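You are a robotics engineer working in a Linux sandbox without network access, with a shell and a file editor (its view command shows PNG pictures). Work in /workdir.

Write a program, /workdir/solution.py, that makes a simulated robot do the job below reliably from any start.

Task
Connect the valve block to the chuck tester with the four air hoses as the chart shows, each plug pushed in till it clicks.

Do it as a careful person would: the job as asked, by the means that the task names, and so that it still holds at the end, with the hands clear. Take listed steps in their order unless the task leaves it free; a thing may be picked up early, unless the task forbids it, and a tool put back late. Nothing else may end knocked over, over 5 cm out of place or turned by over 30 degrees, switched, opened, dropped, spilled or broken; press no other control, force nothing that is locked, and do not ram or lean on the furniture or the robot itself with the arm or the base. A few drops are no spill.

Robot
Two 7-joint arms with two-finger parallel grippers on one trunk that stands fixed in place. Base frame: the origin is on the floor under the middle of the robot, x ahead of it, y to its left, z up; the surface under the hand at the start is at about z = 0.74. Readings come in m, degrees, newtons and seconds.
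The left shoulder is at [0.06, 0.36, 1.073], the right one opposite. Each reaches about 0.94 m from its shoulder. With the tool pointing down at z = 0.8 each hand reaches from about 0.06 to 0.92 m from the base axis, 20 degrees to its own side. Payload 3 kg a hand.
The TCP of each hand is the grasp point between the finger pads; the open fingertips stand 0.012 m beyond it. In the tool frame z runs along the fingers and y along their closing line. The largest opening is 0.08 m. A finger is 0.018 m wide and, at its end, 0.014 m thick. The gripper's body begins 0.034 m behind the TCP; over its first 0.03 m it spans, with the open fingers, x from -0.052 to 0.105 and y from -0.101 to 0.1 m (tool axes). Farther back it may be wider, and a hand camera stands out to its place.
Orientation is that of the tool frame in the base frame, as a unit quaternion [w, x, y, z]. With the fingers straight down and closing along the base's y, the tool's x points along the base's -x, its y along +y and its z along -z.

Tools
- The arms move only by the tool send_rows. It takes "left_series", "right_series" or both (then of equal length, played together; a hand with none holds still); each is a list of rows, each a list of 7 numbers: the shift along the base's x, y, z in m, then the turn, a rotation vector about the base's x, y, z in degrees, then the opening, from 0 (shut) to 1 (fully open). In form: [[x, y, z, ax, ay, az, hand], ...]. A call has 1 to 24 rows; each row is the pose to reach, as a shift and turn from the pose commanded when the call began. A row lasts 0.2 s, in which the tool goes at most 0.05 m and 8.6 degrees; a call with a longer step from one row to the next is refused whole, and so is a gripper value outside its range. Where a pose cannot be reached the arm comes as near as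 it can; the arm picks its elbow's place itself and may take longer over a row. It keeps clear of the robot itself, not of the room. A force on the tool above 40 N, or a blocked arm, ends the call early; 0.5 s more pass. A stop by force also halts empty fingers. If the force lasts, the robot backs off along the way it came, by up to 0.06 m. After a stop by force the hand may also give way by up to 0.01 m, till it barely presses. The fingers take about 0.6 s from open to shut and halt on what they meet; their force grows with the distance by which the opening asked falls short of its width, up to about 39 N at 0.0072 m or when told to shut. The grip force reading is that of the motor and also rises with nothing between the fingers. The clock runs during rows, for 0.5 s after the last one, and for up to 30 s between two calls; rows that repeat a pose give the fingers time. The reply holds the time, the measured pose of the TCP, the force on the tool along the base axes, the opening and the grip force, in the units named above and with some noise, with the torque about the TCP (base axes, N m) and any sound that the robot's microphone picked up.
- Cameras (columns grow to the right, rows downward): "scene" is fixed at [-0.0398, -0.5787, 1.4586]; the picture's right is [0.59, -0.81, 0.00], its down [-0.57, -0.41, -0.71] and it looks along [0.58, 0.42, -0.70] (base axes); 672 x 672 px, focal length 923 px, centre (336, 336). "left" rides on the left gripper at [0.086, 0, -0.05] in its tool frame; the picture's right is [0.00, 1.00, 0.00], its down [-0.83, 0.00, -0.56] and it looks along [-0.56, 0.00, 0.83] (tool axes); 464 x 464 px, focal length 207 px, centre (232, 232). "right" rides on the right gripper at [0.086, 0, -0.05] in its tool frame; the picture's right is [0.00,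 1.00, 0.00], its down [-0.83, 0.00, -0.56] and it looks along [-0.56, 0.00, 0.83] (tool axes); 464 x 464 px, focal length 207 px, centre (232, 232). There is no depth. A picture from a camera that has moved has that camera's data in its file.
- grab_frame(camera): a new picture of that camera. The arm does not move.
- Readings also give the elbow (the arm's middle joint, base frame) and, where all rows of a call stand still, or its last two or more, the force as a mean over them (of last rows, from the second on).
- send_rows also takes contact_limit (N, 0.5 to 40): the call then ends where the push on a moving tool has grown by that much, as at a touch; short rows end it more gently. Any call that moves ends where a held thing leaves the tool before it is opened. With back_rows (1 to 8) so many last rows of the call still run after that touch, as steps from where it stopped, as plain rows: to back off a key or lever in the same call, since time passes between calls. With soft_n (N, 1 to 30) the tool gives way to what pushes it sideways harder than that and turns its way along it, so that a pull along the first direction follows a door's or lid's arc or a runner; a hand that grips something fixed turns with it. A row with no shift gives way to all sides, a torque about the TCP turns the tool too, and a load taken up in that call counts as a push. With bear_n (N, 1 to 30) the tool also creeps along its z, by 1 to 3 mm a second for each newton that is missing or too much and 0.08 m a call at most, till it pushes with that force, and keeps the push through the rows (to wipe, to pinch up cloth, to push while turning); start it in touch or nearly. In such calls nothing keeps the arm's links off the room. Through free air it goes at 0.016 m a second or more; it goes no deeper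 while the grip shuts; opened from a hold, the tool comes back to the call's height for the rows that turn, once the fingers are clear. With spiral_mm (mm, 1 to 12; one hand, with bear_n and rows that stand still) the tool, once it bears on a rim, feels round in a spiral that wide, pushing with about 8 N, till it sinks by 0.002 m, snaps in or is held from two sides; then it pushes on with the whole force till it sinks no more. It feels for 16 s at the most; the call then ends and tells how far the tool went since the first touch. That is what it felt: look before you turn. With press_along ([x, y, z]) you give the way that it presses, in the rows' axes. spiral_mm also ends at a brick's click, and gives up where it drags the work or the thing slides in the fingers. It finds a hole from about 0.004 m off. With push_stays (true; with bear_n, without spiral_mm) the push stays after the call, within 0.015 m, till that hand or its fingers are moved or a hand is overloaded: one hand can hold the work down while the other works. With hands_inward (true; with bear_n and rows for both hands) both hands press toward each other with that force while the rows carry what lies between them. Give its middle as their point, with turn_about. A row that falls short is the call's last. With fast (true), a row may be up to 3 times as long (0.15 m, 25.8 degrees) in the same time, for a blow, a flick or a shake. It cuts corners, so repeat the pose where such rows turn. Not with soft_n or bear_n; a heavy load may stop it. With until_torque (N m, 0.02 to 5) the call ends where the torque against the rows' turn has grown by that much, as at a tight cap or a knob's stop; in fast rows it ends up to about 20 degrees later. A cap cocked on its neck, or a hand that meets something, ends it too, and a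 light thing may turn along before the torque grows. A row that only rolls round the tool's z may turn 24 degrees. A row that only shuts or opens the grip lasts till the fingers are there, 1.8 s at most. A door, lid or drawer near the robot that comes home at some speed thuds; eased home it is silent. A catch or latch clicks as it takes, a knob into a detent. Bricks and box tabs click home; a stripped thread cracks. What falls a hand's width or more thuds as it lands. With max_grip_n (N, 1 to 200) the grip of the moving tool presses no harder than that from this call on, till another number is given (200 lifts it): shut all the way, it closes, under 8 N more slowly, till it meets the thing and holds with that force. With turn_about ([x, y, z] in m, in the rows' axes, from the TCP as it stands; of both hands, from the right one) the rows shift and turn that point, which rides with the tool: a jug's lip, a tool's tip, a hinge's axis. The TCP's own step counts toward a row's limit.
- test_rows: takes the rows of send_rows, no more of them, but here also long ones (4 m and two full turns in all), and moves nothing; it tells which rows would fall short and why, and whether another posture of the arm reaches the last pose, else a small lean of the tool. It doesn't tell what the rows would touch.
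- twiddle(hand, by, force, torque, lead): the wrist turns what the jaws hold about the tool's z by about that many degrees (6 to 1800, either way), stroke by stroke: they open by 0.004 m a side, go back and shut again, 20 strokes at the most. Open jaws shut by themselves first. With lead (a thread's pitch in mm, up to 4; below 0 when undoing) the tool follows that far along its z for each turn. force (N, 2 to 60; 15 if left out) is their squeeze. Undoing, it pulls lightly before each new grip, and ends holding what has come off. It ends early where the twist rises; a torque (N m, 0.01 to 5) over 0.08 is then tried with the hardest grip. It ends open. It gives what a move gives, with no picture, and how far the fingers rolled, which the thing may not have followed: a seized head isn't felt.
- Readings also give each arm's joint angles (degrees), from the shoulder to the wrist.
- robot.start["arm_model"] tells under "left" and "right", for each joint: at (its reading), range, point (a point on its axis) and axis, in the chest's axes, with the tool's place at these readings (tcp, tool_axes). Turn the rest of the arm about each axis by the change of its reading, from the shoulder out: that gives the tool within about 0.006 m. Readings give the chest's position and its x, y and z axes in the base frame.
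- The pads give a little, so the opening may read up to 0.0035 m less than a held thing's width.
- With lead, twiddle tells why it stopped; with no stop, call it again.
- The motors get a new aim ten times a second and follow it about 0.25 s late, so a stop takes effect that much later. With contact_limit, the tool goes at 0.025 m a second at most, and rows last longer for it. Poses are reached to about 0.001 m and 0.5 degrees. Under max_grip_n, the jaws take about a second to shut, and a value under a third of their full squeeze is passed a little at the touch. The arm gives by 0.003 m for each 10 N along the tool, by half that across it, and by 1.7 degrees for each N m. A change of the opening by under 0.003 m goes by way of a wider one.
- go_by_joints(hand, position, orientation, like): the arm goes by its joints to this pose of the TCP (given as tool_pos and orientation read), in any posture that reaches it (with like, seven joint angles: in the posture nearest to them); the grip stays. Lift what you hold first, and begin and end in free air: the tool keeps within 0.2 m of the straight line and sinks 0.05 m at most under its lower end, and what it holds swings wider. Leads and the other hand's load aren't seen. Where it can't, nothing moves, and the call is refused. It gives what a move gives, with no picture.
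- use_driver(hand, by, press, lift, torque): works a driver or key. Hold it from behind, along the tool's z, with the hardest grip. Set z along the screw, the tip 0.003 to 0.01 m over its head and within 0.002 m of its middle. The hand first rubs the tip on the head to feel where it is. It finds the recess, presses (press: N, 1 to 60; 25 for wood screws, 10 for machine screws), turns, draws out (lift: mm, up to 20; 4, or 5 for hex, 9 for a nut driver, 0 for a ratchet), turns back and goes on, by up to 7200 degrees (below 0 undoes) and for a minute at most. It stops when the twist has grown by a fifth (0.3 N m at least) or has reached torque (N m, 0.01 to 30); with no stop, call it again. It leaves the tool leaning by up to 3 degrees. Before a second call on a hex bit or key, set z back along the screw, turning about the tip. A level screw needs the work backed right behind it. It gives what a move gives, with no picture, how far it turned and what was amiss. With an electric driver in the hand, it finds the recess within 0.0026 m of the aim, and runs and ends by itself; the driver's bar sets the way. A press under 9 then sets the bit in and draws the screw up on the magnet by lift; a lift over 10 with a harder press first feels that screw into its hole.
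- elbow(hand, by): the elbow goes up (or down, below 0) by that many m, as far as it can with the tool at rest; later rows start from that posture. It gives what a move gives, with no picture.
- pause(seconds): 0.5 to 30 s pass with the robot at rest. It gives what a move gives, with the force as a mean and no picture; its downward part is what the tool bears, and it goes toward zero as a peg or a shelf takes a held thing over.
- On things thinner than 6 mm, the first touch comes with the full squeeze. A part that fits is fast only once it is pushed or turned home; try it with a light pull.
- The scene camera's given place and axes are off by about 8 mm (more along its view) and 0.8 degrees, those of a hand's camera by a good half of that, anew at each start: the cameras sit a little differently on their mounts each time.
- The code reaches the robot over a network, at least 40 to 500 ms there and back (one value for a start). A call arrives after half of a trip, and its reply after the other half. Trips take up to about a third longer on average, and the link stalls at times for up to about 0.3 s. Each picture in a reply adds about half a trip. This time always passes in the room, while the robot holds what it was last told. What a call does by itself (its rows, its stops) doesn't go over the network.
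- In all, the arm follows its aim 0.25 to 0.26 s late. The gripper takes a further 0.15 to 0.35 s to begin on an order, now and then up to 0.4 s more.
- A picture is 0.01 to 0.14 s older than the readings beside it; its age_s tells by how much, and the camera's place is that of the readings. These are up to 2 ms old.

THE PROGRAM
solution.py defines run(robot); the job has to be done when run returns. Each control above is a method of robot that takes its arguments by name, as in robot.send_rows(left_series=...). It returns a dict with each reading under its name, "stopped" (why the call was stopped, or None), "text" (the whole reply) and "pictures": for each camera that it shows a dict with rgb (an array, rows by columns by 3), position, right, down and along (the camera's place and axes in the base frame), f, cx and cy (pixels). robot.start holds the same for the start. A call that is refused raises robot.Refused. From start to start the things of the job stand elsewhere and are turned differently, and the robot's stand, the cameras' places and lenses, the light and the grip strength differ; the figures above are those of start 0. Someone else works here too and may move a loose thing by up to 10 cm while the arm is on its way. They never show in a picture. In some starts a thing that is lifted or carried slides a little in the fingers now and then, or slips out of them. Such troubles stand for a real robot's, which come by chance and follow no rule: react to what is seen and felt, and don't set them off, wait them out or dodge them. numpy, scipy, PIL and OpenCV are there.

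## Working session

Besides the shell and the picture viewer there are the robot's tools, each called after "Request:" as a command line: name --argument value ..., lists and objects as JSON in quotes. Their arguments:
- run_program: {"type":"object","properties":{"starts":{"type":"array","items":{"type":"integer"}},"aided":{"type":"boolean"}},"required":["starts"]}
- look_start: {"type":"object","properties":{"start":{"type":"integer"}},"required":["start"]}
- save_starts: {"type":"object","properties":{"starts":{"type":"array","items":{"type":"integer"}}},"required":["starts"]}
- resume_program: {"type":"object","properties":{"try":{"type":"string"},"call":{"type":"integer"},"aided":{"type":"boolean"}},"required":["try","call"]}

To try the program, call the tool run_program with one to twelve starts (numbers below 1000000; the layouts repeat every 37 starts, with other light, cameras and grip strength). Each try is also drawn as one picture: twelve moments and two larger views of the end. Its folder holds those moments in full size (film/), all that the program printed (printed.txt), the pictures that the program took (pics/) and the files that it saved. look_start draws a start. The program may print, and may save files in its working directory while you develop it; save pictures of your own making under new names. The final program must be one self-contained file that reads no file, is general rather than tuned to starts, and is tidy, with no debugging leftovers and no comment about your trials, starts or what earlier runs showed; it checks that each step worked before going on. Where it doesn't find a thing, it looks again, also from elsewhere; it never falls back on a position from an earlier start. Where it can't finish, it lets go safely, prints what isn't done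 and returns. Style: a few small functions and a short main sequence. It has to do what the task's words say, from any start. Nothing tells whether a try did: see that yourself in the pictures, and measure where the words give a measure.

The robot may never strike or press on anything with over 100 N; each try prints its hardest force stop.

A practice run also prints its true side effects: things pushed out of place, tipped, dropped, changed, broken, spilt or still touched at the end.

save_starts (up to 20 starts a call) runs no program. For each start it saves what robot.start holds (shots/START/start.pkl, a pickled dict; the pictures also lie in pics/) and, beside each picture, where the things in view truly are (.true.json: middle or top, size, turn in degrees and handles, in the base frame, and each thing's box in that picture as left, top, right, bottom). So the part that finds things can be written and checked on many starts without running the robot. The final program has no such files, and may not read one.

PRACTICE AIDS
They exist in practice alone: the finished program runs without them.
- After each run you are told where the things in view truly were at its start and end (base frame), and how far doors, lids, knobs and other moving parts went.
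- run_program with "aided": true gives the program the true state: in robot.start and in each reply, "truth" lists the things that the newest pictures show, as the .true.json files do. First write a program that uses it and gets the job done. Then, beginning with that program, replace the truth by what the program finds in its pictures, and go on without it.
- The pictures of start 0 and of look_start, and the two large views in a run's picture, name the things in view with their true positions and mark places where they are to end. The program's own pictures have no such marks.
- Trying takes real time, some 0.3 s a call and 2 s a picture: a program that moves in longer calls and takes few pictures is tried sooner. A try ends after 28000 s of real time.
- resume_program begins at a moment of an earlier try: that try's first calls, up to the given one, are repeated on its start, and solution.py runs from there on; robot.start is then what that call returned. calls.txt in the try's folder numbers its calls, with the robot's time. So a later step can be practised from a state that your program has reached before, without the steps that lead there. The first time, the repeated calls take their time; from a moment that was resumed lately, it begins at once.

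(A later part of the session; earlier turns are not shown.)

```bash
cd /workdir; cat src/a_head.py src/b_arm.py src/f_work.py
```

```text
"""Connects the valve block to the chuck tester with four air hoses.

The hand cameras measure both rows of ports. Then, one plug at a time: look over the bench, grip the handiest
plug, feel it into its port till it clicks, and look again. Hemmed-in plugs are first drawn into the open.
"""
from collections import defaultdict
from contextlib import suppress
from dataclasses import dataclass
from itertools import product

import cv2
import numpy as np
from scipy.optimize import least_squares
from scipy.spatial.transform import Rotation

# The chart: valve port and tester port of each hose. Labels run from the robot's left.
CHART = {"red": ("1", "BOOST"), "blue": ("2", "OPEN"), "yellow": ("3", "BLOW"), "green": ("4", "SEAT")}
LABELS = {"left": ("1", "2", "3", "4"), "right": ("BLOW", "SEAT", "BOOST", "OPEN")}
SIDE = {"left": 1, "right": -1}
# The bench mat's colour; each hose's hue in degrees, and the saturation at its edge against that mat.
MAT = np.float32([81, 94, 86])
TINTS = {"red": (2, 0.42), "yellow": (47, 0.48), "green": (135, 0.33), "blue": (220, 0.42)}

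# Sizes in m.
BENCH_Z, HOSE_Z, PLUG_Z = 0.74, 0.744, 0.748
PORT_HEIGHT, PORT_PITCH, BLOCK_OFFSET, RING_RADIUS = 0.045, 0.04, 0.11, 0.0043
HALF_BODY, TIP_AHEAD, SEATED_REAR, LINE_OFFSET = 0.015, 0.030, 0.028, -0.35
SHOULDER, WRIST_BEHIND, LEAST_REACH = np.array([0.06, 0.36, 1.073]), 0.207, 0.305
# Joint angles in degrees, far from all limits and with the elbow a little outward.
EASY_POSTURE = [-5.0, -10.0, 20.0, 140.0, 5.0, 60.0, 5.0]
UP = np.array([0.0, 0.0, 1.0])


class Trouble(Exception):
    """A step did not work."""


def towards(heading):
    """The level unit vector of a heading in degrees."""
    return np.array([np.cos(np.radians(heading)), np.sin(np.radians(heading)), 0.0])


def wrap(angle, middle=0.0):
    return (angle - middle + 180.0) % 360.0 - 180.0 + middle


# ---------------------------------------------------------------- arms

def attitude(heading, lean, roll=0.0):
    """The tool's rotation: the camera on the heading's side, the fingers pointing `lean` that way."""
    return Rotation.from_euler("ZYX", [heading, -lean, 180.0 + roll], degrees=True)


def cramp(name, pos, angles):
    """How much further ahead the hand has to be for its wrist to keep off the shoulder."""
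    wrist = pos - attitude(*angles).apply([0, 0, WRIST_BEHIND]) - SHOULDER * [1, SIDE[name], 1]
    return max(np.sqrt(max(LEAST_REACH ** 2 - wrist[1:] @ wrist[1:], 0)) - wrist[0], 0)


class Arm:
    """One arm with its camera. Keeps the commanded pose, from which rows are counted."""

    def __init__(self, robot, name):
        self.robot, self.name, self.side = robot, name, SIDE[name]
        self.reply = robot.start
        self.opening = self.read("width")
        self.mount = np.zeros(6)
        self.heading = 180.0 * self.side
        self.resync()

    def read(self, what):
        return np.array(self.reply[f"{self.name}_{what}"], float)

    @property
    def pos(self):
        return self.read("tool_pos")

    @property
    def rot(self):
        return Rotation.from_quat(np.roll(self.read("orientation"), -1))

    def resync(self):
        """Takes the measured pose as the commanded one."""
        self.aim, self.aim_rot = self.pos, self.rot
        heading, pitch, roll = self.rot.as_euler("ZYX", degrees=True)
        self.heading, self.lean, self.roll = wrap(heading, self.heading), -pitch, wrap(roll - 180.0)

    def send(self, poses, **options):
        """Plays (position, rotation) pairs as rows; tells whether they all ran."""
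        rows = [[*(pos - self.aim), *(rot * self.aim_rot.inv()).as_rotvec(degrees=True),
                 min(self.opening / 0.08, 1.0)] for pos, rot in poses]
        self.reply = self.robot.send_rows(**{f"{self.name}_series": np.array(rows).tolist()}, **options)
        self.aim, self.aim_rot = poses[-1]
        return not self.reply["stopped"]

    def move(self, pos, angles=None, step=0.04, **options):
        """Goes straight to a place and to (heading, lean, roll); tells whether it got there."""
        start = np.r_[self.aim, self.heading, self.lean, self.roll]
        end = np.r_[pos, start[3:] if angles is None else angles]
        way = end - start
        count = int(max(np.linalg.norm(way[:3]) / step, np.linalg.norm(way[3:]) / 7.0)) + 1
        points = np.linspace(start, end, count + 1)[1:]
        for part in np.array_split(points, (count + 23) // 24):
            ran = self.send([(p[:3], attitude(*p[3:])) for p in part], **options)
            self.heading, self.lean, self.roll = part[-1, 3:]
            turn_left = np.degrees((self.rot * self.aim_rot.inv()).magnitude())
            if not ran or np.linalg.norm(self.pos - self.aim) > 0.012 or turn_left > 4.0:
                self.resync()
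                return False
        return True

    def go(self, pos, angles=None, step=0.04):
        """A move through free air, which has to arrive."""
        if not self.move(pos, angles, step):
            raise Trouble(f"the {self.name} hand stopped short of {np.round(pos, 3)}")

    def fly(self, pos, angles):
        """A move high above the bench, ended by the joints where they have strayed towards their limits."""
        if not self.move(pos, angles):
            self.move(pos)
        elif np.all(abs(self.read("joint angles") - EASY_POSTURE)[:6] < 35):
            return
        for higher in (0.0, 0.04, -0.04):
            with suppress(self.robot.Refused):
                self.reply = self.robot.go_by_joints(
                    hand=self.name, position=(pos + higher * UP).tolist(), like=EASY_POSTURE,
                    orientation=np.roll(attitude(*angles).as_quat(), 1).tolist())
                self.heading = angles[0]
                self.resync()
                if self.move(pos, angles):
                    return
        raise Trouble(f"the {self.name} hand did not get clear")

    def above(self, place, angles, height):
        """That much over a place, and further ahead where the arm would be cramped."""
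        pos = place + height * UP
        return pos + [cramp(self.name, pos, angles), 0, 0]

    def rise(self):
        """Draws the fingers gently back, then up. Where a hose hangs on one, opens and steps out from under it."""
        for _ in range(5):
            fingers, across = self.aim_rot.apply([[0, 0, 1], [0, 1, 0]])
            clear = self.aim + fingers * max(0.86 - self.aim[2], 0) / fingers[2]
            stages = [self.above(pos, (self.heading, self.lean), 0) for pos in (clear, np.r_[clear[:2], 0.97])
                      if pos[2] > self.aim[2] + 0.005]
            if all(self.move(pos, step=0.005, contact_limit=5) for pos in stages) or not self.reply["stopped"]:
                return
            self.grip(0.08)
            caught_side = np.sign(self.read("moment") @ np.cross(across, self.read("wrist_force")))
            self.move(self.aim + 0.045 * caught_side * across, step=0.005, contact_limit=5)

    def stay(self, rows=1, **options):
        return self.send([(self.aim, self.aim_rot)] * rows, **options)

    def grip(self, opening):
        self.opening = opening
        self.stay(3)

    def holds(self):
        """Whether the fingers are shut on something as wide as a plug."""
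        return self.opening == 0 and 0.0135 < self.read("width") < 0.0195

    def snap(self):
        return self.robot.grab_frame(camera=self.name)["pictures"][self.name]

    def look(self):
        return View(self.snap(), self.mount)


# ---------------------------------------------------------------- the steps

@dataclass
class Grip:
    """How to grip a lying plug: the TCP's place, the tool's angles and the opening."""
    place: np.ndarray
    angles: tuple
    opening: float


def grip_at(plug, heading, lean):
    tips_below = 0.012 * np.cos(np.radians(lean)) + 0.009 * np.sin(np.radians(lean))
    place = plug.middle - 0.006 * towards(heading) + (tips_below - 0.0062) * UP
    return Grip(place, (heading, lean, 0.0), 0.024 + 0.0007 * abs(wrap(heading - plug.heading)))


def plan_grip(bench, name, plug, filled=None, turns=(0, 14, -14, 28, -28)):
    """The plainest grip that there is room for, or None. Shutting fingers turn a plug into line."""
    headings = [wrap(plug.heading + turn - bench.station.heading, 90 * SIDE[name]) for turn in turns]
    grips = [grip_at(plug, bench.station.heading + heading, lean)
             for heading in headings if -40 < heading * SIDE[name] < 225 for lean in (20, 30, 37)]
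    grips.sort(key=lambda grip: cramp(name, grip.place + 0.026 * UP, grip.angles))
    return next((grip for grip in grips if bench.has_room(grip.place, grip.angles, grip.opening, filled)), None)


def clutter(sight, colour, grip, shift=0.0):
    """How much hose the fingers would land on or close round, and how much of other hoses lies on their line."""
    view, masks = sight
    ground, gap = Row(np.r_[(grip.place + shift)[:2], PLUG_Z], grip.angles[0]), grip.opening / 2
    points = grid(ground.at(0.003), towards(ground.heading), towards(ground.heading + 90), 0.012, gap + 0.0145, 0.001)
    aside = ground.local(points[0])[:, 1]
    hoses = {name: view.sample(mask, points) for name, mask in masks.items()}
    every = sum(hoses.values())
    others = every - hoses[colour]
    under = max(every[:, side * aside > gap].mean() for side in (1, -1))
    between = 0.4 * others[:, abs(aside) < gap + 0.0005].max(axis=1).mean()
    return max(under, between), others[:, abs(aside) < 0.007].mean()


def plan_landing(bench, sight, plug, grip):
    """The cost of the freest place along the plug's line to set the fingers down, and the shift to it."""
    choices = []
    for way in (1, -1):
        crossed = 0.0
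        for ahead in np.linspace(0, 0.06, 13):
            shift = way * ahead * towards(plug.heading)
            if not bench.has_room(grip.place + shift, grip.angles, grip.opening):
                break
            taken, on_line = clutter(sight, plug.colour, grip, shift)
            crossed = max(crossed, on_line)
            sliding = 2 * ahead + (40 if way > 0 else 130) * ahead ** 2
            choices.append((taken + 8 * taken ** 2 + 2 * crossed + sliding, shift))
    return min(choices, key=lambda choice: choice[0])


def touch_down(arm, place):
    """Lowers the fingers gently to a place, or onto what lies there."""
    arm.go(place + 0.026 * UP)
    arm.stay()
    arm.move(place + 0.5 * (arm.aim - arm.pos), step=0.003, contact_limit=5)


def plan_rake(bench, name, sight, plug):
    """A free spot behind the hose near its plug, and the hand's pose that puts one fingertip there."""
    view, masks = sight
    station = bench.station
    points = bench_grid(station, *station.local(plug.middle)[:2], 0.2, 0.25, 0.002)
    ahead, aside, _ = grid(np.zeros(3), [1, 0, 0], [0, 1, 0], 0.024, 0.008, 0.002).transpose(2, 0, 1)
    under = mean_over(view.sample(sum(masks.values()), points), 1.0 * (abs(ahead) < 0.011))
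    before = mean_over(view.sample(masks[plug.colour], points), 1.0 * ((ahead < -0.009) & (abs(aside) < 0.005)))
    costs = np.linalg.norm(points - plug.at(-0.028) - 0.018 * towards(station.heading), axis=2) + 0.3 * under
    costs += bench.shunned(points)
    fit = (before > 0.25) & (under < 0.3)
    for spot in points[fit][np.argsort(costs[fit])]:
        for lean, roll in product((-15, -23, -30), (15, -15)):
            angles = station.heading + 180 * SIDE[name], lean, roll * SIDE[name]
            tips = attitude(*angles).apply([[0, 0.047, 0.012], [0, -0.047, 0.012]])
            place = np.r_[spot[:2], BENCH_Z + 0.0075] - tips[np.argmin(tips[:, 2])]
            if bench.has_room(place, angles, 0.08):
                return spot, place, angles
    raise Trouble(f"there is no way to get behind the {plug.colour} hose")


def rake(arm, bench, plug):
    """Draws a hose towards the robot with one fingertip, so that there is room to grip its plug."""
    spot, place, angles = plan_rake(bench, arm.name, bench.sights[arm.name], plug)
    bench.touched.append(spot)
    inward = bench.station.local(spot)[0]
    way = min(max(inward + 0.14, 0.035) + 0.25 * np.linalg.norm(spot - plug.middle), inward + 0.215)
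    arm.opening = 0.08
    arm.go(place + 0.1 * UP, angles)
    touch_down(arm, place)
    arm.move(arm.aim - way * towards(bench.station.heading), step=0.007, contact_limit=10)
    if arm.read("wrist_force") @ towards(bench.station.heading) > 3.5:
        arm.move(arm.aim + 0.04 * towards(bench.station.heading), step=0.005, contact_limit=10)


def pick_up(arm, bench, plug):
    """Grips a plug after a close look; returns where its middle is in the tool's axes."""
    grip = plan_grip(bench, arm.name, plug)
    arm.opening = 0.08
    arm.go(arm.above(grip.place, grip.angles, 0.1), grip.angles)
    arm.stay()
    view = arm.look()
    masks = bench.masks(view)
    points = bench_grid(bench.station, *bench.station.local(plug.middle)[:2], 0.1, 0.1, 0.001)
    near = [other for colour in CHART for other in find_plugs(view, masks[colour], colour, points)]
    plug = next((other for other in near if other.colour == plug.colour
                 and np.linalg.norm(other.middle - plug.middle) < 0.04), None)
    grip = plug and plan_grip(bench, arm.name, plug)
    if not grip:
        raise Trouble("the plug is not to be had where it lay")
    cost, shift = plan_landing(bench, with_tips(view, masks, near), plug, grip)
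    if cost > 0.9 + 0.08 * len(bench.tried[plug.colour, arm.name]):
        bench.crowded[plug.colour, arm.name] = len(bench.seated)
        raise Trouble("other hoses lie too close to the plug")
    arm.opening = grip.opening
    arm.go(arm.above(grip.place + shift, grip.angles, 0.075), grip.angles)
    touch_down(arm, grip.place + shift)
    if np.linalg.norm(shift) > 0.001:
        arm.move(arm.aim - shift, step=0.005, contact_limit=10)
    return shut_on(arm, plug)


def shut_on(arm, plug):
    """Shuts the fingers on a plug; returns where its middle is in the tool's axes."""
    opening = arm.opening
    arm.grip(0.0)
    if not arm.holds():
        arm.grip(opening + 0.004)
        raise Trouble("the fingers did not get the plug")
    return arm.rot.inv().apply(plug.middle - arm.pos) * [1, 0, 1]


def check_hold(arm):
    if not arm.holds():
        raise Trouble("the plug slipped out of the fingers")


def carry(arm, bench, port, held):
    """Brings the held plug before its port, as low as there is room for."""
    angles = port.heading, arm.lean, 0.0
    goal = port.at(-0.11, 0, 0.015)
    way = np.linspace(np.r_[arm.aim, arm.heading], np.r_[goal, port.heading], 15)
    rise = next((rise for rise in (0.0, 0.03) if all(
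        bench.has_room(pose[:3] + rise * UP, (pose[3], arm.lean), 0.018) for pose in way)), 0.06)
    if rise:
        arm.go(arm.aim + rise * UP, step=0.015)
    arm.go(goal + rise * UP, angles, step=0.02)
    arm.go(port.at(-TIP_AHEAD - 0.015, 0, 0.004) - attitude(*angles).apply(held), step=0.015)
    arm.stay()


def push_in(arm, bench, colour, held):
    """Feels the plug into its port and pushes till it clicks. Where it jams at the mouth, tips it up, then down."""
    end = colour, arm.name
    port = bench.port(*end)
    tip = held + TIP_AHEAD * arm.rot.inv().apply(towards(port.heading))
    check_hold(arm)
    arm.go(port.at(-0.004) - arm.rot.apply(tip) + 0.5 * (arm.aim - arm.pos))
    bench.clicked[end] = False
    force, leans = 22, [arm.lean + 11, arm.lean - 8]
    while True:
        arm.stay(bear_n=force, spiral_mm=6, press_along=towards(port.heading).tolist())
        arm.resync()
        if "snap" in str(arm.reply.get("heard")):
            break
        check_hold(arm)
        point = arm.pos + arm.rot.apply(tip)
        if port.local(point)[0] > 0.0065 and force < 30:
            force = 30
        elif port.local(point)[0] < 0.012 and leans:
            angles = port.heading, leans.pop(0), 0.0
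            arm.go(point - attitude(*angles).apply(tip), angles, step=0.002)
        else:
            raise Trouble("the plug did not click in")
    bench.clicked[end] = True
    arm.grip(0.024)


def connect(arm, bench, plug):
    """Takes a plug from the bench to its port."""
    held = pick_up(arm, bench, plug)
    below_pads = arm.pos[2] - grip_at(plug, arm.heading, arm.lean).place[2]
    arm.go(arm.above(arm.aim, (arm.heading, arm.lean), 0.045), step=0.015)
    check_hold(arm)
    if below_pads > 0.005:
        raise Trouble("the fingers have only the top of the plug")
    if np.linalg.norm(arm.read("wrist_force")) > 8:
        raise Trouble("the hose is caught")
    carry(arm, bench, bench.port(plug.colour, arm.name), held)
    push_in(arm, bench, plug.colour, held)


def reconnect(arm, bench, plug):
    """Draws a plug that stands out of its port back, and pushes it in anew."""
    grip = grip_at(plug, plug.heading, 20)
    arm.opening = grip.opening
    arm.go(grip.place + 0.08 * UP, grip.angles)
    touch_down(arm, grip.place)
    held = shut_on(arm, plug)
    arm.go(arm.aim - 0.025 * towards(plug.heading), step=0.004)
    push_in(arm, bench, plug.colour, held)


def lay_aside(arm, bench, colour, ahead=0.0):
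    """Lays a plug on a free part of the bench; the fingers hold it, or its hose that far behind it."""
    station, (view, masks) = bench.station, bench.sights[arm.name]
    spots = bench_grid(station, -0.15, 0.22 * arm.side, 0.12, 0.12, 0.002)
    others = sum(view.sample(mask, spots) for name, mask in masks.items() if name != colour)
    room = np.minimum(0.002 * cv2.distanceTransform(np.uint8(others < 0.5), cv2.DIST_L2, 5), 0.05)
    spot = spots[peak(room - 5 * np.sum((spots - spots.mean(axis=(0, 1))) ** 2, axis=2))]
    heading = station.heading + 65 * arm.side
    grip = grip_at(Plug(colour, spot - ahead * towards(heading), heading, 1.0), heading, arm.lean)
    high = grip.place + np.clip(ahead, 0.045, 0.15) * UP
    if station.local(arm.aim)[0] > -0.1:
        arm.go(arm.aim - 0.04 * towards(station.heading), step=0.005)
    for place, angles in ((np.r_[arm.aim[:2], high[2]], (arm.heading, arm.lean, 0)), (high, grip.angles)):
        arm.move(arm.above(place, angles, 0), angles, step=0.005, contact_limit=6)
    touch_down(arm, np.r_[arm.aim[:2], grip.place[2] + 0.004])


def plan_stretch(bench, name, plug):
    """A grip round a free stretch of a hose, as near to its plug as can be."""
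    view, masks = bench.sights[name]
    aside = abs(grid(np.zeros(3), [1, 0, 0], [0, 1, 0], 0.016, 0.028, 0.002)[..., 1])
    stretches = []
    for heading in range(0, 360, 15):
        behind = np.r_[plug.middle[:2], HOSE_Z] - 0.15 * towards(heading)
        points = grid(behind, towards(heading), towards(heading + 90), 0.12, 0.2, 0.002)
        along = mean_over(view.sample(masks[plug.colour], points), 1.0 * (aside < 0.003))
        beside = mean_over(view.sample(sum(masks.values()), points), 1.0 * (aside > 0.007))
        inward, leftward, _ = bench.station.local(points).transpose(2, 0, 1)
        fit = (along > 0.7) & (beside < 0.25) & (inward > -0.3) & (abs(leftward * SIDE[name] - 0.13) < 0.2)
        costs = np.linalg.norm(points - plug.middle, axis=2) + 1.2 * beside - 0.05 * along + bench.shunned(points)
        stretches += [Plug(plug.colour, np.r_[point[:2], PLUG_Z], heading, cost)
                      for point, cost in zip(points[fit], costs[fit])]
    for stretch in sorted(stretches, key=lambda stretch: stretch.score):
        grip = plan_grip(bench, name, stretch, turns=(0,))
        if grip:
            return grip
    raise Trouble(f"no part of the {plug.colour} hose lies free")


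def draw_out(arm, bench, plug):
    """Lifts a plug that is hidden or hemmed in out by its hose, and lays it aside."""
    grip = plan_stretch(bench, arm.name, plug)
    bench.touched.append(grip.place)
    arm.opening = 0.028
    arm.go(arm.above(grip.place, grip.angles, 0.1), grip.angles)
    touch_down(arm, grip.place)
    arm.grip(0.0)
    if not 0.003 < arm.read("width") < 0.008:
        raise Trouble("the fingers did not get the hose")
    lay_aside(arm, bench, plug.colour, np.linalg.norm(plug.middle - grip.place))
    let_go(arm)


def let_go(arm):
    """Lowers what the hand holds till it rests, opens the fingers and rises."""
    if arm.holds() and arm.aim[2] > PLUG_Z + 0.015:
        arm.move(np.r_[arm.aim[:2], PLUG_Z + 0.01], step=0.005, contact_limit=5)
    arm.grip(max(arm.opening, 0.024))
    arm.rise()


# ---------------------------------------------------------------- the job

def in_the_way(bench, plug, name):
    """How much of the other loose hoses lies on this one, or where it will be drawn along; plugs count most."""
    view, masks = bench.sights[name]
    points = bench_grid(bench.station, -0.15, 0.0, 0.18, 0.33, 0.002)
    from_plug, from_port = (np.linalg.norm((points - thing.middle)[..., :2], axis=2)
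                            for thing in (plug, bench.port(plug.colour, name)))
    loose = {colour for colour, _ in bench.open_ends()} - {plug.colour}
    others = sum((view.sample(masks[colour], points) for colour in loose), np.zeros(from_plug.shape))
    own = np.uint8((view.sample(masks[plug.colour], points) > 0.5) & (from_plug < 0.3))
    own[peak(-from_plug)] = own[peak(-from_port)] = 1
    pieces = cv2.connectedComponents(own)[1]
    last = peak(from_plug * (pieces == pieces[peak(-from_plug)]))
    covered = (0.3 - from_plug[last]) * cv2.dilate(others, np.ones((7, 7)))[last]
    hull = cv2.fillConvexPoly(np.zeros(own.shape), cv2.convexHull(cv2.findNonZero(own)), 1)
    swept = cv2.dilate(hull, np.ones((9, 9)))
    return 2.5 * min(covered, 0.3) + 0.00067 * np.sum(swept * (others + 6 * cv2.erode(others, np.ones((4, 4)))))


def effort(bench, plugs, end):
    """How awkward it is to take this plug next."""
    colour, name = end
    plug, port = plugs[end], bench.port(*end).middle
    landing = plan_landing(bench, bench.sights[name], plug, plan_grip(bench, name, plug))[0]
    cost = 2 * max(landing, bench.crowded.get(end) == len(bench.seated)) + in_the_way(bench, plug, name)
    other = plugs.get(other_end(end))
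    if other:
        cost += 0.15 + 2 * max(np.linalg.norm(other.middle - port) - 0.4, 0)
    return cost + np.linalg.norm(plug.middle - port) + 0.2 * max(bench.tried[end].count(connect) - 1, 0)


def needed_step(bench, end, plug):
    """What has to be done next with this plug."""
    tried = bench.tried[end]
    if end in bench.proud:
        return reconnect
    if not plug.score or tried[-2:] == [connect, connect]:
        return draw_out
    if not plan_grip(bench, end[1], plug):
        return draw_out if (bench.seated or tried.count(rake) >= 3) and tried[-1:] != [draw_out] else rake
    tight = not bench.seated and not plan_grip(bench, end[1], plug, bench.open_ends(), (0, 14, -14))
    return rake if tight and tried.count(rake) < 3 else connect


def next_step(bench, plugs):
    """The next step and its plug. A hemmed-in plug is freed before other hoses are led over it."""
    def rank(end):
        inward, leftward, _ = bench.station.local(plugs[end].middle)
        if steps[end] is not connect:
            return bench.tried[end].count(steps[end]), inward
        if bench.seated and steps.get(other_end(end)) in (rake, draw_out) and not bench.tried[end].count(connect):
            return -1, inward
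        before_ports = bench.seated and inward > -0.13 and abs(leftward) < 0.2
        return 2.5, effort(bench, plugs, end) - (10 if before_ports else 0)

    steps = {end: needed_step(bench, end, plug) for end, plug in plugs.items()}
    end = min(plugs, key=rank)
    return steps[end], end


def plug_all(arms, bench):
    """Works until every plug is seen home in its port, or has had its share of tries."""
    while plugs := {end: plug for end, plug in overlook(arms, bench).items() if len(bench.tried[end]) < 14}:
        step, end = next_step(bench, plugs)
        arm = arms[end[1]]
        bench.tried[end].append(step)
        try:
            step(arm, bench, plugs[end])
        except Trouble as trouble:
            print(f"Trying again with the {end[0]} hose: {trouble}.")
            if arm.holds():
                with suppress(Trouble):
                    lay_aside(arm, bench, end[0])
            let_go(arm)
        park(arm, bench)


def run(robot):
    arms = {name: Arm(robot, name) for name in SIDE}
    bench = Bench()
    try:
        survey(arms, bench)
        plug_all(arms, bench)
    except (Trouble, robot.Refused) as trouble:
        print(f"Giving up: {trouble}.")
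        for arm in arms.values():
            let_go(arm)
    undone = [f"{colour} in {CHART[colour][name == 'right']}" for colour, name in [*bench.open_ends(), *bench.proud]]
    print(f"Not plugged in: {', '.join(undone)}." if undone else "All eight plugs have clicked in and are seen home.")
```

```bash
cd /workdir; cat src/c_view.py src/d_plug.py src/e_bench.py; cat src/z_debug.py
```

```text
# ---------------------------------------------------------------- pictures

class View:
    """A picture with its camera, corrected by the error of the camera's mount (shift, turn)."""

    def __init__(self, picture, mount):
        axes = np.column_stack([picture[k] for k in ("right", "down", "along")])
        self.rgb, self.f = np.asarray(picture["rgb"]), picture["f"]
        self.centre = np.array([picture["cx"], picture["cy"]]) - 0.5
        self.pos = picture["position"] + axes @ mount[:3]
        self.axes = axes @ Rotation.from_rotvec(mount[3:]).as_matrix()

    def pixel(self, points):
        local = (points - self.pos) @ self.axes
        return self.centre + self.f * local[..., :2] / np.maximum(local[..., 2:], 1e-3)

    def sample(self, image, points):
        """The image's values at a two-dimensional array of points in the room."""
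        return cv2.remap(image, self.pixel(points).astype(np.float32), None, cv2.INTER_LINEAR)


def grid(origin, first, second, reach_first, reach_second, step):
    """Points on a plane round the origin, rows along `first`, columns along `second`."""
    a, b = (step * np.arange(-round(r / step), round(r / step) + 1) for r in (reach_first, reach_second))
    return origin + a[:, None, None] * np.asarray(first) + b[None, :, None] * np.asarray(second)


def mean_over(image, weights):
    return cv2.filter2D(image, -1, weights / weights.sum())


def peak(scores):
    return np.unravel_index(np.argmax(scores), scores.shape)


# ---------------------------------------------------------------- the two blocks

@dataclass
class Row:
    """A row of ports: its middle, and the heading in which plugs go in."""
    middle: np.ndarray
    heading: float

    def at(self, inward, leftward=0.0, up=0.0):
        return self.middle + inward * towards(self.heading) + leftward * towards(self.heading + 90) + up * UP

    def local(self, points):
        return (points - self.middle) @ np.column_stack([towards(self.heading), towards(self.heading + 90), UP])

    def ports(self):
        return np.array([self.at(0, k * PORT_PITCH) for k in (1.5, 0.5, -0.5, -1.5)])

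    def block(self, name):
        return Row(self.at(0, SIDE[name] * BLOCK_OFFSET), self.heading)


def brass(rgb):
    hue, saturation, value = cv2.split(cv2.cvtColor(rgb, cv2.COLOR_RGB2HSV))
    return ((hue > 12) & (hue < 34) & (saturation > 105) & (value > 30)).astype(np.float32)


def spot_station(views):
    """The row of all eight brass collars, roughly, or None."""
    best, step = (0.5, None), 0.002
    collar = np.tile(np.repeat([-0.7, 0, 1, 0, -0.7], [5, 4, 7, 4, 5]), (7, 1)) / 49
    comb = np.zeros((1, 201))
    for name in SIDE:
        comb[0, 100 + np.round(Row(np.zeros(3), 0).block(name).ports()[:, 1] / step).astype(int)] = 1
    masks = [brass(view.rgb) for view in views]
    for heading in range(-16, 17, 2):
        points = grid([0.62, 0, BENCH_Z + PORT_HEIGHT], towards(heading), towards(heading + 90), 0.25, 0.6, step)
        spots = [cv2.filter2D(view.sample(mask, points), -1, collar) for view, mask in zip(views, masks)]
        scores = np.exp(mean_over(np.log(np.max(spots, axis=0, initial=0.005)), comb))
        if scores.max() > best[0]:
            best = scores.max(), Row(points[peak(scores)], heading)
    return best[1]


def spot_rings(view, block, reach):
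    """Pixels of the steel rings round a block's four holes, as (index, pixel)."""
    step, half = 0.00025, 32
    a, b = step * np.mgrid[-half:half + 1, -half:half + 1]
    radius = np.hypot(a, b)
    ring, hole = np.exp(-((radius - RING_RADIUS) / 0.0006) ** 2), radius < 0.0033
    collar = (radius > 0.0055) & (radius < 0.0075)
    quarters = [a > abs(b), -a > abs(b), b > abs(a), -b > abs(a)]
    red, _, blue = cv2.split(view.rgb.astype(np.float32))

    def contrast(patch, bright, dark):
        steps = [mean_over(patch, bright * q) - mean_over(patch, dark * q) for q in quarters]
        return np.prod(np.maximum(steps, 0), axis=0) ** 0.25

    rings = []
    for k, port in enumerate(block.ports()):
        points = grid(port, UP, towards(block.heading + 90), reach + half * step, reach + half * step, step)
        score = (contrast(view.sample(blue, points), ring, hole | collar)
                 * contrast(view.sample((red - blue) / (red + blue + 20), points), collar, hole) ** 2)
        inner = np.s_[half:-half, half:-half]
        if score[inner].max() > 0.1:
            rings.append((k, view.pixel(points[inner][peak(score[inner])])))
    return rings


def fit_block(pictures, block):
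    """The block's row and the camera's mount error that fit the rings in the pictures, or None."""
    def unpack(x):
        return Row(x[6:9], np.degrees(x[9])), x[:6]

    def misses(x):
        ports, views = unpack(x)[0].ports(), [View(picture, x[:6]) for picture in pictures]
        return np.array([views[i].pixel(ports[k]) - pixel for i, k, pixel in rings]).reshape(-1, 2)

    def errors(x):
        return np.r_[(misses(x) * weights[:, None]).ravel(), 0.15 * x[:6] / np.repeat([0.004, 0.008], 3),
                     0.15 * (x[8] - BENCH_Z - PORT_HEIGHT) / 0.0003]

    x = np.r_[np.zeros(6), block.middle, np.radians(block.heading)]
    for count, reach, tolerances in ((3, 0.019, (100, 10, 3, 1.5)), (None, 0.014, (10, 3, 1.5)),
                                     (None, 0.003, (2, 1, 0.5))):
        rings = [(i, k, pixel) for i, picture in enumerate(pictures[:count])
                 for k, pixel in spot_rings(View(picture, x[:6]), unpack(x)[0], reach)]
        if len(rings) < 6:
            return None
        for tolerance in tolerances:
            weights = 1 / np.hypot(1, np.hypot(*misses(x).T) / tolerance)
            x = least_squares(errors, x, method="lm").x
    return unpack(x) if np.sum(np.hypot(*misses(x).T) < 0.7) >= 3.3 * len(pictures) else None


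# ---------------------------------------------------------------- plugs

@dataclass
class Plug:
    """A loose plug: the middle of its coloured body, and the heading of its tip."""
    colour: str
    middle: np.ndarray
    heading: float
    score: float

    def at(self, ahead, leftward=0.0, up=0.0):
        return Row(self.middle, self.heading).at(ahead, leftward, up)


def corners(row, ahead, leftward, up):
    return np.array([row.at(a, b, c) for a in ahead for b in leftward for c in up])


def outline(view, points):
    return cv2.convexHull(view.pixel(points).round().astype(np.int32))


def colour_masks(view, hidden=()):
    """For each hose, how surely each pixel shows it, glare allowed for; blank within the hidden boxes."""
    balanced = view.rgb * MAT / np.median(view.rgb[100:-100, 100:-100], axis=(0, 1))
    hue, saturation, value = cv2.split(cv2.cvtColor(balanced.astype(np.float32), cv2.COLOR_RGB2HSV))
    saturation *= np.maximum(value / 150, 1) * (value > 35)
    for box in hidden:
        cv2.fillConvexPoly(saturation, outline(view, box), 0)
    return {colour: np.clip(0.5 + (saturation - edge) / 0.12, 0, 1) * (abs(wrap(hue - middle)) < 22)
            for colour, (middle, edge) in TINTS.items()}


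def plug_pattern(step):
    """Weights for a plug's outline, tip in the last rows, with its hose behind."""
    ahead, aside, _ = grid(np.zeros(3), [1, 0, 0], [0, 1, 0], 0.036, 0.016, step).transpose(2, 0, 1)
    along, across = abs(ahead), abs(aside)
    parts = ((1.0, (along < 0.015) & (across < 0.009)),
             (-0.5, (along < 0.015) & (across > 0.009) & (across < 0.014)),
             (-0.4, (along > 0.015) & (along < 0.020) & (across < 0.009)),
             (-0.2, (ahead > 0.023) & (across < 0.005)),
             (0.2, (ahead < -0.023) & (across < 0.005)))
    pattern = sum(weight * part / part.sum() for weight, part in parts).astype(np.float32)
    return cv2.GaussianBlur(pattern, (0, 0), 0.001 / step)


def match_plug(view, mask, colour, near, headings, reach, step):
    """The plug that fits the mask best near a place."""
    pattern, fits = plug_pattern(step), []
    for heading in headings:
        points = grid(near, towards(heading), towards(heading + 90), 0.036 + reach, 0.016 + reach, step)
        scores = cv2.matchTemplate(view.sample(mask, points), pattern, cv2.TM_CCORR)
        middle = points[tuple(np.add(peak(scores), np.array(pattern.shape) // 2))]
        fits.append(Plug(colour, middle, heading, scores.max()))
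    return max(fits, key=lambda plug: plug.score)


def find_plugs(view, mask, colour, points):
    """The plugs of one colour on a 1 mm grid of points, the best first."""
    filled = cv2.GaussianBlur(view.sample(mask, points), (0, 0), 5)
    plugs = []
    while filled.max() > 0.65 and len(plugs) < 30:
        spot = peak(filled)
        rough = match_plug(view, mask, colour, points[spot], range(0, 360, 15), 0.01, 0.001)
        plugs.append(match_plug(view, mask, colour, rough.middle, rough.heading + np.arange(-10, 11), 0.002, 0.0004))
        cv2.circle(filled, (int(spot[1]), int(spot[0])), 18, 0, -1)
    return distinct([plug for plug in plugs if plug.score > 0.62])


def distinct(plugs):
    """The plugs, the best first, without second sightings of the same one."""
    kept = []
    for plug in sorted(plugs, key=lambda plug: -plug.score):
        if all(np.linalg.norm(plug.middle - other.middle) > 0.055 for other in kept):
            kept.append(plug)
    return kept


def with_tips(view, masks, plugs):
    """The view and its masks, with the steel ends of the plugs drawn in."""
    for plug in plugs:
        cv2.fillConvexPoly(masks[plug.colour], outline(view, corners(plug, (-0.022, 0.03), (-0.004, 0.004), (0,))), 1)
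    return view, masks


def port_gap(view, colour, port):
    """How far a plug stands out of its port, judged by the rear end of its body; None if it is not there."""
    line = grid(port.at(-0.032, 0, 0.004), -towards(port.heading), towards(port.heading + 90), 0.016, 0.002, 0.00025)
    filled = view.sample(colour_masks(view)[colour], line).mean(axis=1) > 0.5
    behind = -SEATED_REAR - port.local(line[:, 0])[:, 0]
    if filled[behind < -0.002].mean() < 0.4:
        return None
    return behind[(behind > -0.002) & ~filled].min(initial=0.017)


# ---------------------------------------------------------------- the bench

def box_points(*spans):
    return np.stack(np.meshgrid(*(np.linspace(a, b, int((b - a) / 0.016) + 2) for a, b in spans)), -1).reshape(-1, 3)


# The gripper in its own axes: body, rear box, camera, wrist; and a finger from its pad outward.
HAND = np.vstack([box_points((-0.017, 0.017), (-0.101, 0.101), (-0.105, -0.034)),
                  box_points((-0.052, -0.028), (-0.018, 0.018), (-0.081, -0.044)),
                  box_points((0.071, 0.105), (-0.013, 0.013), (-0.083, -0.063)),
                  box_points((0.08, 0.092), (-0.013, 0.013), (-0.06, -0.049)),
                  box_points((-0.05, 0.05), (-0.1, 0.1), (-0.2, -0.105))[::3]])
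FINGER = np.vstack([box_points((-0.009, 0.009), (0, 0.014), (-0.012, 0.012)),
                    box_points((-0.009, 0.009), (0.01, 0.026), (-0.034, -0.018))])

# Collars, blocks, solenoids, chuck and chart, seen from the middle of the ports:
# how far inward each begins, its middle leftward, its half width and its top.
STANDING = ((0.0, 0.11, 0.07, 0.011), (0.0, -0.11, 0.07, 0.011), (0.011, 0.0, 0.197, 0.038),
            (0.018, 0.11, 0.075, 0.067), (0.012, -0.11, 0.03, 0.061), (0.06, 0.0, 0.6, 0.07), (0.10, 0.0, 0.6, 0.3))


# Other places to look from: how far inward and outward of the usual one, and the turn of the hand.
VANTAGES = ((-0.07, 0.08, 0), (0.05, -0.1, 25), (0.03, 0.1, -25))


class Bench:
    """What is known about the work: the blocks, the seated plugs and what did not work."""

    def __init__(self):
        self.station, self.blocks = None, {}
        self.clicked, self.seated, self.proud = {}, set(), {}
        self.tried, self.touched, self.crowded, self.sights = defaultdict(list), [], {}, {}

    def port(self, colour, name):
        label = CHART[colour][name == "right"]
        return Row(self.blocks[name].ports()[LABELS[name].index(label)], self.station.heading)

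    def open_ends(self):
        return [(colour, name) for colour in CHART for name in SIDE if (colour, name) not in self.seated]

    def shunned(self, points):
        """A cost for the places where a hose has been raked or gripped before."""
        return sum(0.04 * (np.linalg.norm((points - place)[..., :2], axis=2) < 0.012) for place in self.touched)

    def masks(self, view):
        """The colour masks without the blocks, the seated plugs and the bare parts of the bench's yellow line."""
        hidden = [corners(self.station, (0, 0.09), (-0.19, 0.19), (-0.012, 0.07))]
        hidden += [corners(self.port(*end), (-0.033, 0), (-0.011, 0.011), (-0.01, 0.01)) for end in self.seated]
        masks = colour_masks(view, hidden)
        line = bench_grid(self.station, -0.1, LINE_OFFSET, 0.24, 0.011, 0.001) - (PLUG_Z - BENCH_Z) * UP
        bare = line[view.sample(masks["yellow"], line)[:, [0, -1]].max(axis=1) < 0.5]
        cv2.polylines(masks["yellow"], np.int32(view.pixel(bare[:, [2, -3]]).round()), False, 0, 2)
        return masks

    def has_room(self, pos, angles, opening, filled=None, margin=0.005):
        """Whether the gripper stays clear of what stands there, and of the plugs in the filled ports."""
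        fingers = [(FINGER + [0, opening / 2, 0]) * [1, side, 1] for side in (1, -1)]
        inward, leftward, up = self.station.local(pos + attitude(*angles).apply(np.vstack([HAND, *fingers]))).T
        plugs = [(-0.038, self.station.local(self.port(*end).middle)[1], 0.009, 0.009)
                 for end in (self.seated if filled is None else filled)]
        return not any(np.any((inward > front - margin) & (abs(leftward - middle) < half + margin) & (up < top + 0.002))
                       for front, middle, half, top in (*STANDING, *plugs))


def survey(arms, bench):
    """Finds the two blocks, and with them each camera's mount error."""
    for x, y, z in ((0.45, -0.05, 1.02), (0.42, -0.15, 1.06), (0.48, 0.05, 1.06)):
        for arm in arms.values():
            arm.go([x, y + 0.22 * arm.side, z], (180 * arm.side, -8, 0))
        bench.station = spot_station([arm.look() for arm in arms.values()])
        if bench.station:
            break
    else:
        raise Trouble("the blocks were not found")
    for arm in arms.values():
        park(arm, bench)
    for arm in arms.values():
        bench.blocks[arm.name], arm.mount = measure_block(arm, bench.station.block(arm.name))
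        park(arm, bench)
    left, right = bench.blocks["left"].middle, bench.blocks["right"].middle
    bench.station = Row((left + right) / 2, np.degrees(np.arctan2(right[0] - left[0], left[1] - right[1])))


def measure_block(arm, block):
    """Looks at a block from five sides, and again from shifted places if that does not fit."""
    for back, higher in ((0, 0), (0.012, 0.015), (0.02, -0.005)):
        pictures = []
        for inward, outward, up, turn, lean in ((-0.04, 0, 0.10, 205, -5), (-0.05, 0, 0.065, 180, -18),
                                                (-0.05, 0, 0.07, 150, -15), (-0.115, -0.03, 0.06, 85, 15),
                                                (-0.15, 0, 0.06, 0, 30)):
            arm.go(block.at(inward - back, outward * arm.side, up + higher),
                   (block.heading + turn * arm.side, lean, 0))
            arm.stay()
            pictures.append(arm.snap())
        fit = fit_block(pictures, block)
        if fit:
            return fit
        arm.go(block.at(-0.13, 0, 0.15), (block.heading + 180 * arm.side, 0, 0))
    raise Trouble(f"the ports of the {arm.name} block were not found")


def park(arm, bench, inward=0.0, outward=0.0, turn=0.0):
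    """Goes up to the place from which the hand's camera overlooks its half of the bench."""
    arm.rise()
    arm.fly(bench.station.at(inward - 0.13, (0.26 + outward) * arm.side, 0.215),
            (bench.station.heading + (180 - turn) * arm.side, 10, 0))


def check_ports(bench, views):
    """Notes which of the plugs brought to their ports are seen there, and which of them are not home."""
    gaps = {end: port_gap(views[end[1]], end[0], bench.port(*end)) for end in bench.clicked}
    bench.seated = {end for end, gap in gaps.items() if gap is not None}
    bench.proud = {end: Plug(end[0], bench.port(*end).at(-HALF_BODY - gaps[end]), bench.station.heading, 1.0)
                   for end in bench.seated if gaps[end] > 0.0035 or not bench.clicked[end]}


def loose_plugs(bench, views):
    """The loose plugs by colour and block, and both views with their masks."""
    masks, plugs = {name: bench.masks(view) for name, view in views.items()}, {}
    for colour in CHART:
        ends = [end for end in bench.open_ends() if end[0] == colour]
        found = [plug for name, side in SIDE.items() if ends for plug in find_plugs(
            views[name], masks[name][colour], colour, bench_grid(bench.station, -0.14, 0.19 * side, 0.2, 0.27, 0.001))]
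        found = sorted(distinct(found)[:len(ends)], key=lambda plug: -bench.station.local(plug.middle)[1])
        if 0 < len(found) < len(ends) and bench.station.local(found[0].middle)[1] < 0:
            ends.reverse()
        plugs.update(zip(ends, found))
    return plugs, {name: with_tips(views[name], masks[name], plugs.values()) for name in SIDE}


def other_end(end):
    return end[0], "left" if end[1] == "right" else "right"


def follow_hose(bench, colour, start):
    """Follows a hose from one end to where it is last seen; that stands in for the plug that is not found."""
    points = bench_grid(bench.station, -0.13, 0.0, 0.2, 0.4, 0.004)
    seen = np.max([view.sample(masks[colour], points) for view, masks in bench.sights.values()], axis=0) > 0.5
    ahead = cv2.dilate(np.uint8(seen), np.ones((5, 5))) > 0
    front, last = np.linalg.norm((points - start)[..., :2], axis=2) < 0.06, start
    while front.any():
        last = points[front & seen][0] if np.any(front & seen) else last
        ahead &= ~front
        front = ahead & (cv2.dilate(np.uint8(front), np.ones((3, 3))) > 0)
    return Plug(colour, last, 0.0, 0.0)


def overlook(arms, bench):
    """The plugs still to be pushed in. For a missing one, looks from other places, then follows its hose."""
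    views = {name: arm.look() for name, arm in arms.items()}
    check_ports(bench, views)
    plugs, bench.sights = loose_plugs(bench, views)
    for vantage in VANTAGES:
        if len(plugs) == len(bench.open_ends()):
            break
        for name, arm in arms.items():
            park(arm, bench, *vantage)
            views[name] = arm.look()
            park(arm, bench)
        plugs = max(plugs, loose_plugs(bench, views)[0], key=len)
    found = {**{end: bench.port(*end) for end in bench.seated}, **plugs}
    unseen = {end: follow_hose(bench, end[0], found[other_end(end)].middle)
              for end in bench.open_ends() if end not in found and other_end(end) in found}
    return {**plugs, **unseen, **bench.proud}


def bench_grid(station, inward, leftward, reach_inward, reach_leftward, step):
    return grid(station.at(inward, leftward, PLUG_Z - station.middle[2]), towards(station.heading),
                towards(station.heading + 90), reach_inward, reach_leftward, step)




# ================================================================ DEBUG (not in the final file)
import pickle as _pk, traceback as _tb
_LOG, _F = [], open("log.txt", "w")
def _say(*a): print(*a, file=_F, flush=True)
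def _r(x, k=1000): return np.round(np.asarray(x, float) * k, 1).tolist()
_N = [0, 0]; _AIM = [np.zeros(3)]
_send = Arm.send
def _send2(self, poses, **o):
    _AIM[0] = poses[-1][0]; return _send(self, poses, **o)
Arm.send = _send2
class _Robot:
    def __init__(self, robot): self._robot, self.start, self.Refused = robot, robot.start, robot.Refused
    def __getattr__(self, name):
        def call(**kw):
            try: r = getattr(self._robot, name)(**kw); _N[0] += 1
            except self.Refused as e: _say("REFUSED", name, e); _S.append("REF"); raise
            if name == "grab_frame": return r
            h = "left" if "left_series" in kw or kw.get("hand") == "left" else "right"
            opt = {k: v for k, v in kw.items() if "series" not in k}
            if name != "test_rows":
                _say(f"   #{_N[0]} t{r.get('clock')} {name[:4]} {h[0]} n{len(kw.get(h + '_series', []))} pos{_r(r[h + '_tool_pos'])} e{_r(r[h + '_tool_pos'] - _AIM[0])} F{r[h + '_wrist_force']} M{r[h + '_moment']} w{r[h + '_width']} j{np.round(r[h + '_joint angles']).astype(int).tolist()}", opt or "", r.get("heard") or "", (r["stopped"] or "")[:70])
            if name == "go_by_joints": _S.append("J")
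            if kw.get("bear_n") and "snap" not in str(r.get("heard")): _S.append(f"({kw['bear_n']}:{(r[h + '_tool_pos'][0] - _AIM[0][0]) * 1000:.0f},{(r[h + '_tool_pos'][2] - _AIM[0][2]) * 1000:.0f})")
            if "passed its limit" in (r["stopped"] or ""): _S.append(f"F@{_N[0]}")
            return r
        return call
_snap = Arm.snap
_TAG = ["start"]
def _snap2(self):
    p = _snap(self); _N[1] += 1
    _LOG.append(dict(tag=_TAG[-1], n=_N[0], arm=self.name, pic={k: (cv2.imencode(".png", np.asarray(v))[1] if k == "rgb" else v) for k, v in p.items()}, mount=self.mount, pos=self.pos, rot=self.rot.as_quat(), width=self.read("width"), info=dict(_INFO)))
    return p
Arm.snap = _snap2
_INFO = {}
def _wrap(name):
    f = globals()[name]
    def g(*a, **k):
        arm = next((x for x in a if isinstance(x, Arm)), None); plug = next((x for x in a if isinstance(x, Plug)), None)
        bench = next((x for x in a if isinstance(x, Bench)), None)
        if bench and bench.station: _INFO.update(station=(bench.station.middle, bench.station.heading), seated=list(bench.seated), blocks={n: (b.middle, b.heading) for n, b in bench.blocks.items()})
        if plug: _INFO.update(colour=plug.colour)
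        if name == "check_hold": pass
        if name not in ("plan_landing", "check_hold", "port_gap", "effort"): _say(f"{name} @{_N[0]}", arm.name if arm else "", f"{plug.colour} {_r(bench.station.local(plug.middle)[:2])} h{plug.heading} s{plug.score:.2f}" if plug and bench else "")
        _TAG.append(name)
        if name == "rake": _S.append(f"~{plug.colour[0]}{arm.name[0].upper()}")
        if name == "draw_out": _S.append(f"^{plug.colour[0]}{arm.name[0].upper()}")
        if name == "reconnect": _S.append(f"RE{plug.colour[0]}{arm.name[0].upper()}")
        if name == "pick_up": _S.append(f"{plug.colour[0]}{arm.name[0].upper()}")
        try:
            r = f(*a, **k)
        except Trouble as t:
            _say(f"!! {name}: {t}"); _S.append(f"!{name}@{_N[0]}") if not _S or not _S[-1].endswith(f"@{_N[0]}") else 0; raise
        finally: _TAG.pop()
        if name == "pick_up": _say("   held", _r(r)); _INFO.update(held=r)
        if name == "plan_landing" and _TAG[-1] == "pick_up":
            d = r[1] @ towards(plug.heading) * 1000; _say("   landing", round(r[0], 2), round(d))
            if abs(d) > 1: _S[-1] += f"{d:+.0f}"
        if name == "port_gap" and (r is None or abs(r) > 0.0025): _say("   gap", a[1], None if r is None else _r(r))
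        if name == "effort": _say("   effort", a[2], round(r, 2))
        if name == "overlook": _say("   ", " ".join(f"{c[0]}{n[0].upper()}{np.round(bench.station.local(p.middle)[:2] * 1000).astype(int).tolist()}h{p.heading % 360}s{p.score:.2f}" for (c, n), p in r.items()))
        return r
    globals()[name] = g
_S = []
for _n in ("draw_out", "reconnect", "effort", "port_gap", "rake", "pick_up", "carry", "push_in", "lay_aside", "connect", "overlook", "measure_block", "check_hold", "plan_landing"):
    if _n in globals(): _wrap(_n)
_run = run
_print = print
def print(*a, **k):
    if "file" in k or not str(a[0]).startswith("Trying"): _print(*a, **k)
def run(robot):
    try: _run(_Robot(robot))
    except Exception: _say(_tb.format_exc()); print(_tb.format_exc()[-400:])
    finally:
        _pk.dump(_LOG, open("log.pkl", "wb")); print(" ".join(_S)); _say("SUMMARY", " ".join(_S))
```

View /workdir/runs/036_start70323/film.png

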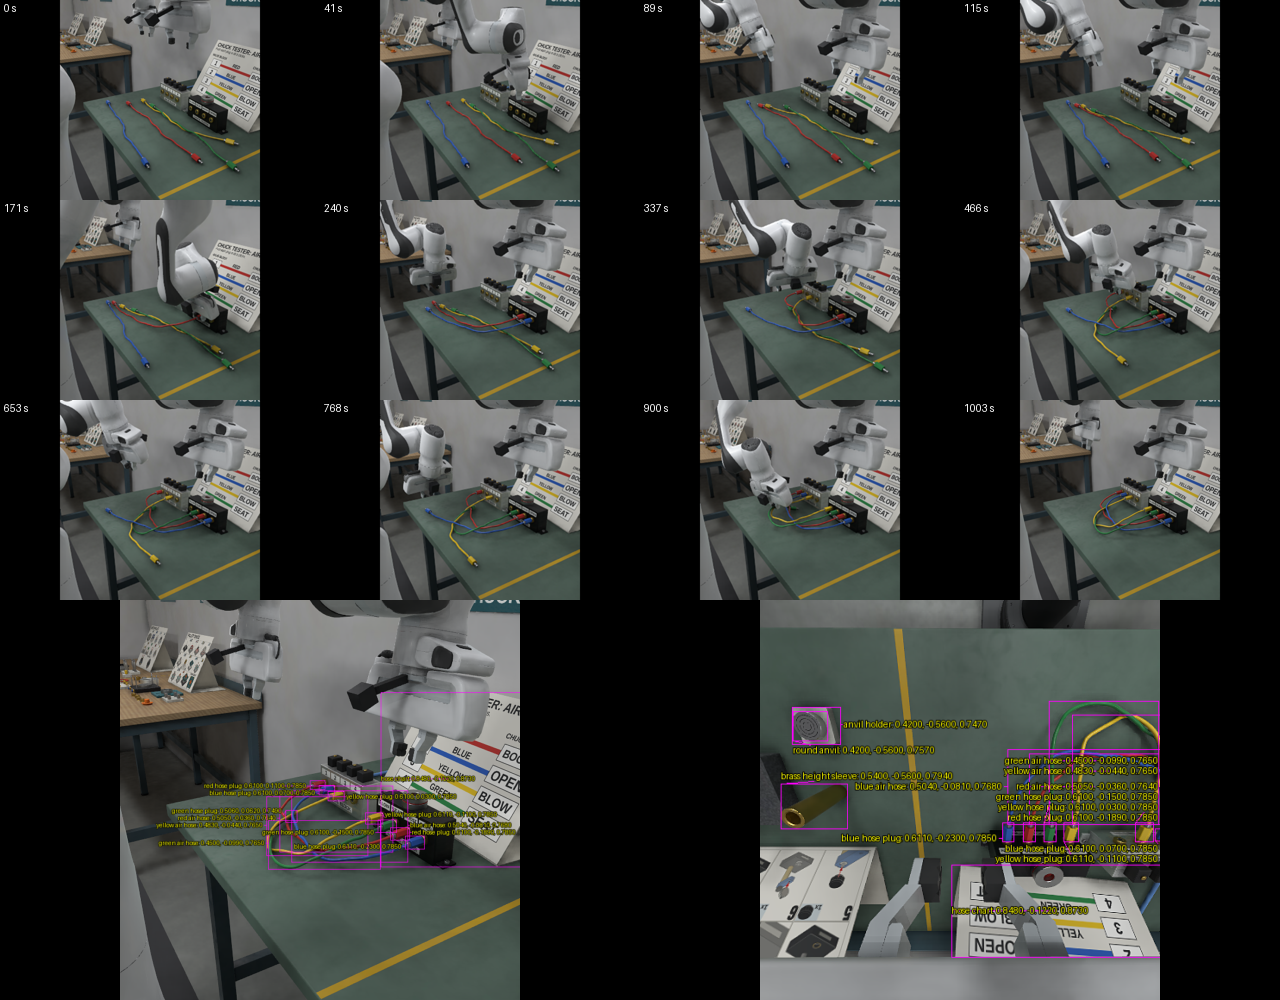

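```bash
cd /workdir; ls runs/036_start70323/pics | grep png | tr '\n' ' '; echo; sed -n 150,175p runs/036_start70323/calls.txt | cut -c1-200; cat dev/mm.py | head -50
```

```text
000_left.png 000_right.png 000_scene.png 003_left.png 004_right.png 011_left.png 014_left.png 017_left.png 021_left.png 024_left.png 034_right.png 037_right.png 040_right.png 044_right.png 047_right.png 054_left.png 055_right.png 070_left.png 071_right.png 083_left.png 084_right.png 099_left.png 100_right.png 103_right.png 124_left.png 125_right.png 128_right.png 151_left.png 152_right.png 155_left.png 175_left.png 176_right.png 179_left.png 199_left.png 200_right.png 203_left.png 207_left.png 208_right.png 212_left.png 216_left.png 217_right.png 220_right.png 239_left.png 240_right.png 252_left.png 253_right.png 256_left.png 269_left.png 270_right.png 273_left.png 286_left.png 287_right.png 299_left.png 300_right.png 303_left.png 316_left.png 317_right.png 333_left.png 334_right.png 337_left.png 352_left.png 353_right.png 364_left.png 365_right.png 368_left.png 381_left.png 382_right.png 385_left.png 397_left.png 398_right.png 414_left.png 415_right.png 418_left.png 437_left.png 438_right.png 440_left.png 443_right.png 446_left.png 449_right.png 452_left.png 455_right.png 459_right.png 479_left.png 480_right.png 482_left.png 485_right.png 505_left.png 506_right.png 509_left.png 525_left.png 526_right.png 529_left.png 547_left.png 548_right.png 
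150 281.2 s send_rows
151 282.1 s send_rows
152 282.9 s send_rows
153 285.2 s send_rows
154 286.8 s send_rows
155 288.1 s send_rows
156 291.7 s send_rows
157 293.1 s send_rows
158 293.8 s send_rows
159 294.6 s send_rows
160 299.3 s send_rows
161 300.8 s send_rows
162 304.4 s send_rows
163 309.4 s send_rows
164 312.5 s send_rows
165 315.7 s send_rows
166 315.7 s grab_frame
167 315.8 s grab_frame
168 321.2 s send_rows
169 322.0 s send_rows
170 322.0 s grab_frame
171 323.4 s send_rows
172 328.5 s send_rows
173 332.1 s send_rows
174 332.1 s grab_frame
175 332.2 s grab_frame
import sys; sys.path.insert(0,'dev')
exec(open('dev/show.py').read().split("if __name__")[0])
ims=[]
for a in sys.argv[1:]:
    d,lo,hi=(a.split(':')+['0','9999'])[:3]; L=[e for e in load('runs/'+d) if int(lo)<=e['n']<=int(hi) and e['tag']=='overlook']
    P=[]; last=-99
    for x,y in zip(L,L[1:]):
        if x['arm']=='left' and y['n']==x['n']+1: P+=[x,y]
    ims+=maps(P,0.002)
geo.sheet(ims,'v/a.png',cols=4 if len(ims)>12 else 3)
```

```bash
cd /workdir; python - <<'E'
from PIL import Image, ImageDraw
d='runs/036_start70323/pics/'
names=['175_left','179_left','199_left','203_left','207_left','212_left','239_left','256_left','273_left']
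S=Image.new('RGB',(464*3,464*3))
for i,n in enumerate(names):
    im=Image.open(d+n+'.png').convert('RGB'); ImageDraw.Draw(im).text((5,5),n,fill=(255,255,0)); S.paste(im,(464*(i%3),464*(i//3)))
S.save('v/a.png')
E
cat runs/036_start70323/pics/256_left.json
```

```text
{"position": [0.5751, 0.0757, 0.9311], "right": [0.7063, -0.7079, -0.003], "down": [-0.6855, -0.6849, 0.2469], "along": [-0.1768, -0.1724, -0.9691], "f": 207.0, "cx": 232.0, "cy": 232.0, "age_s": 0.034}
```

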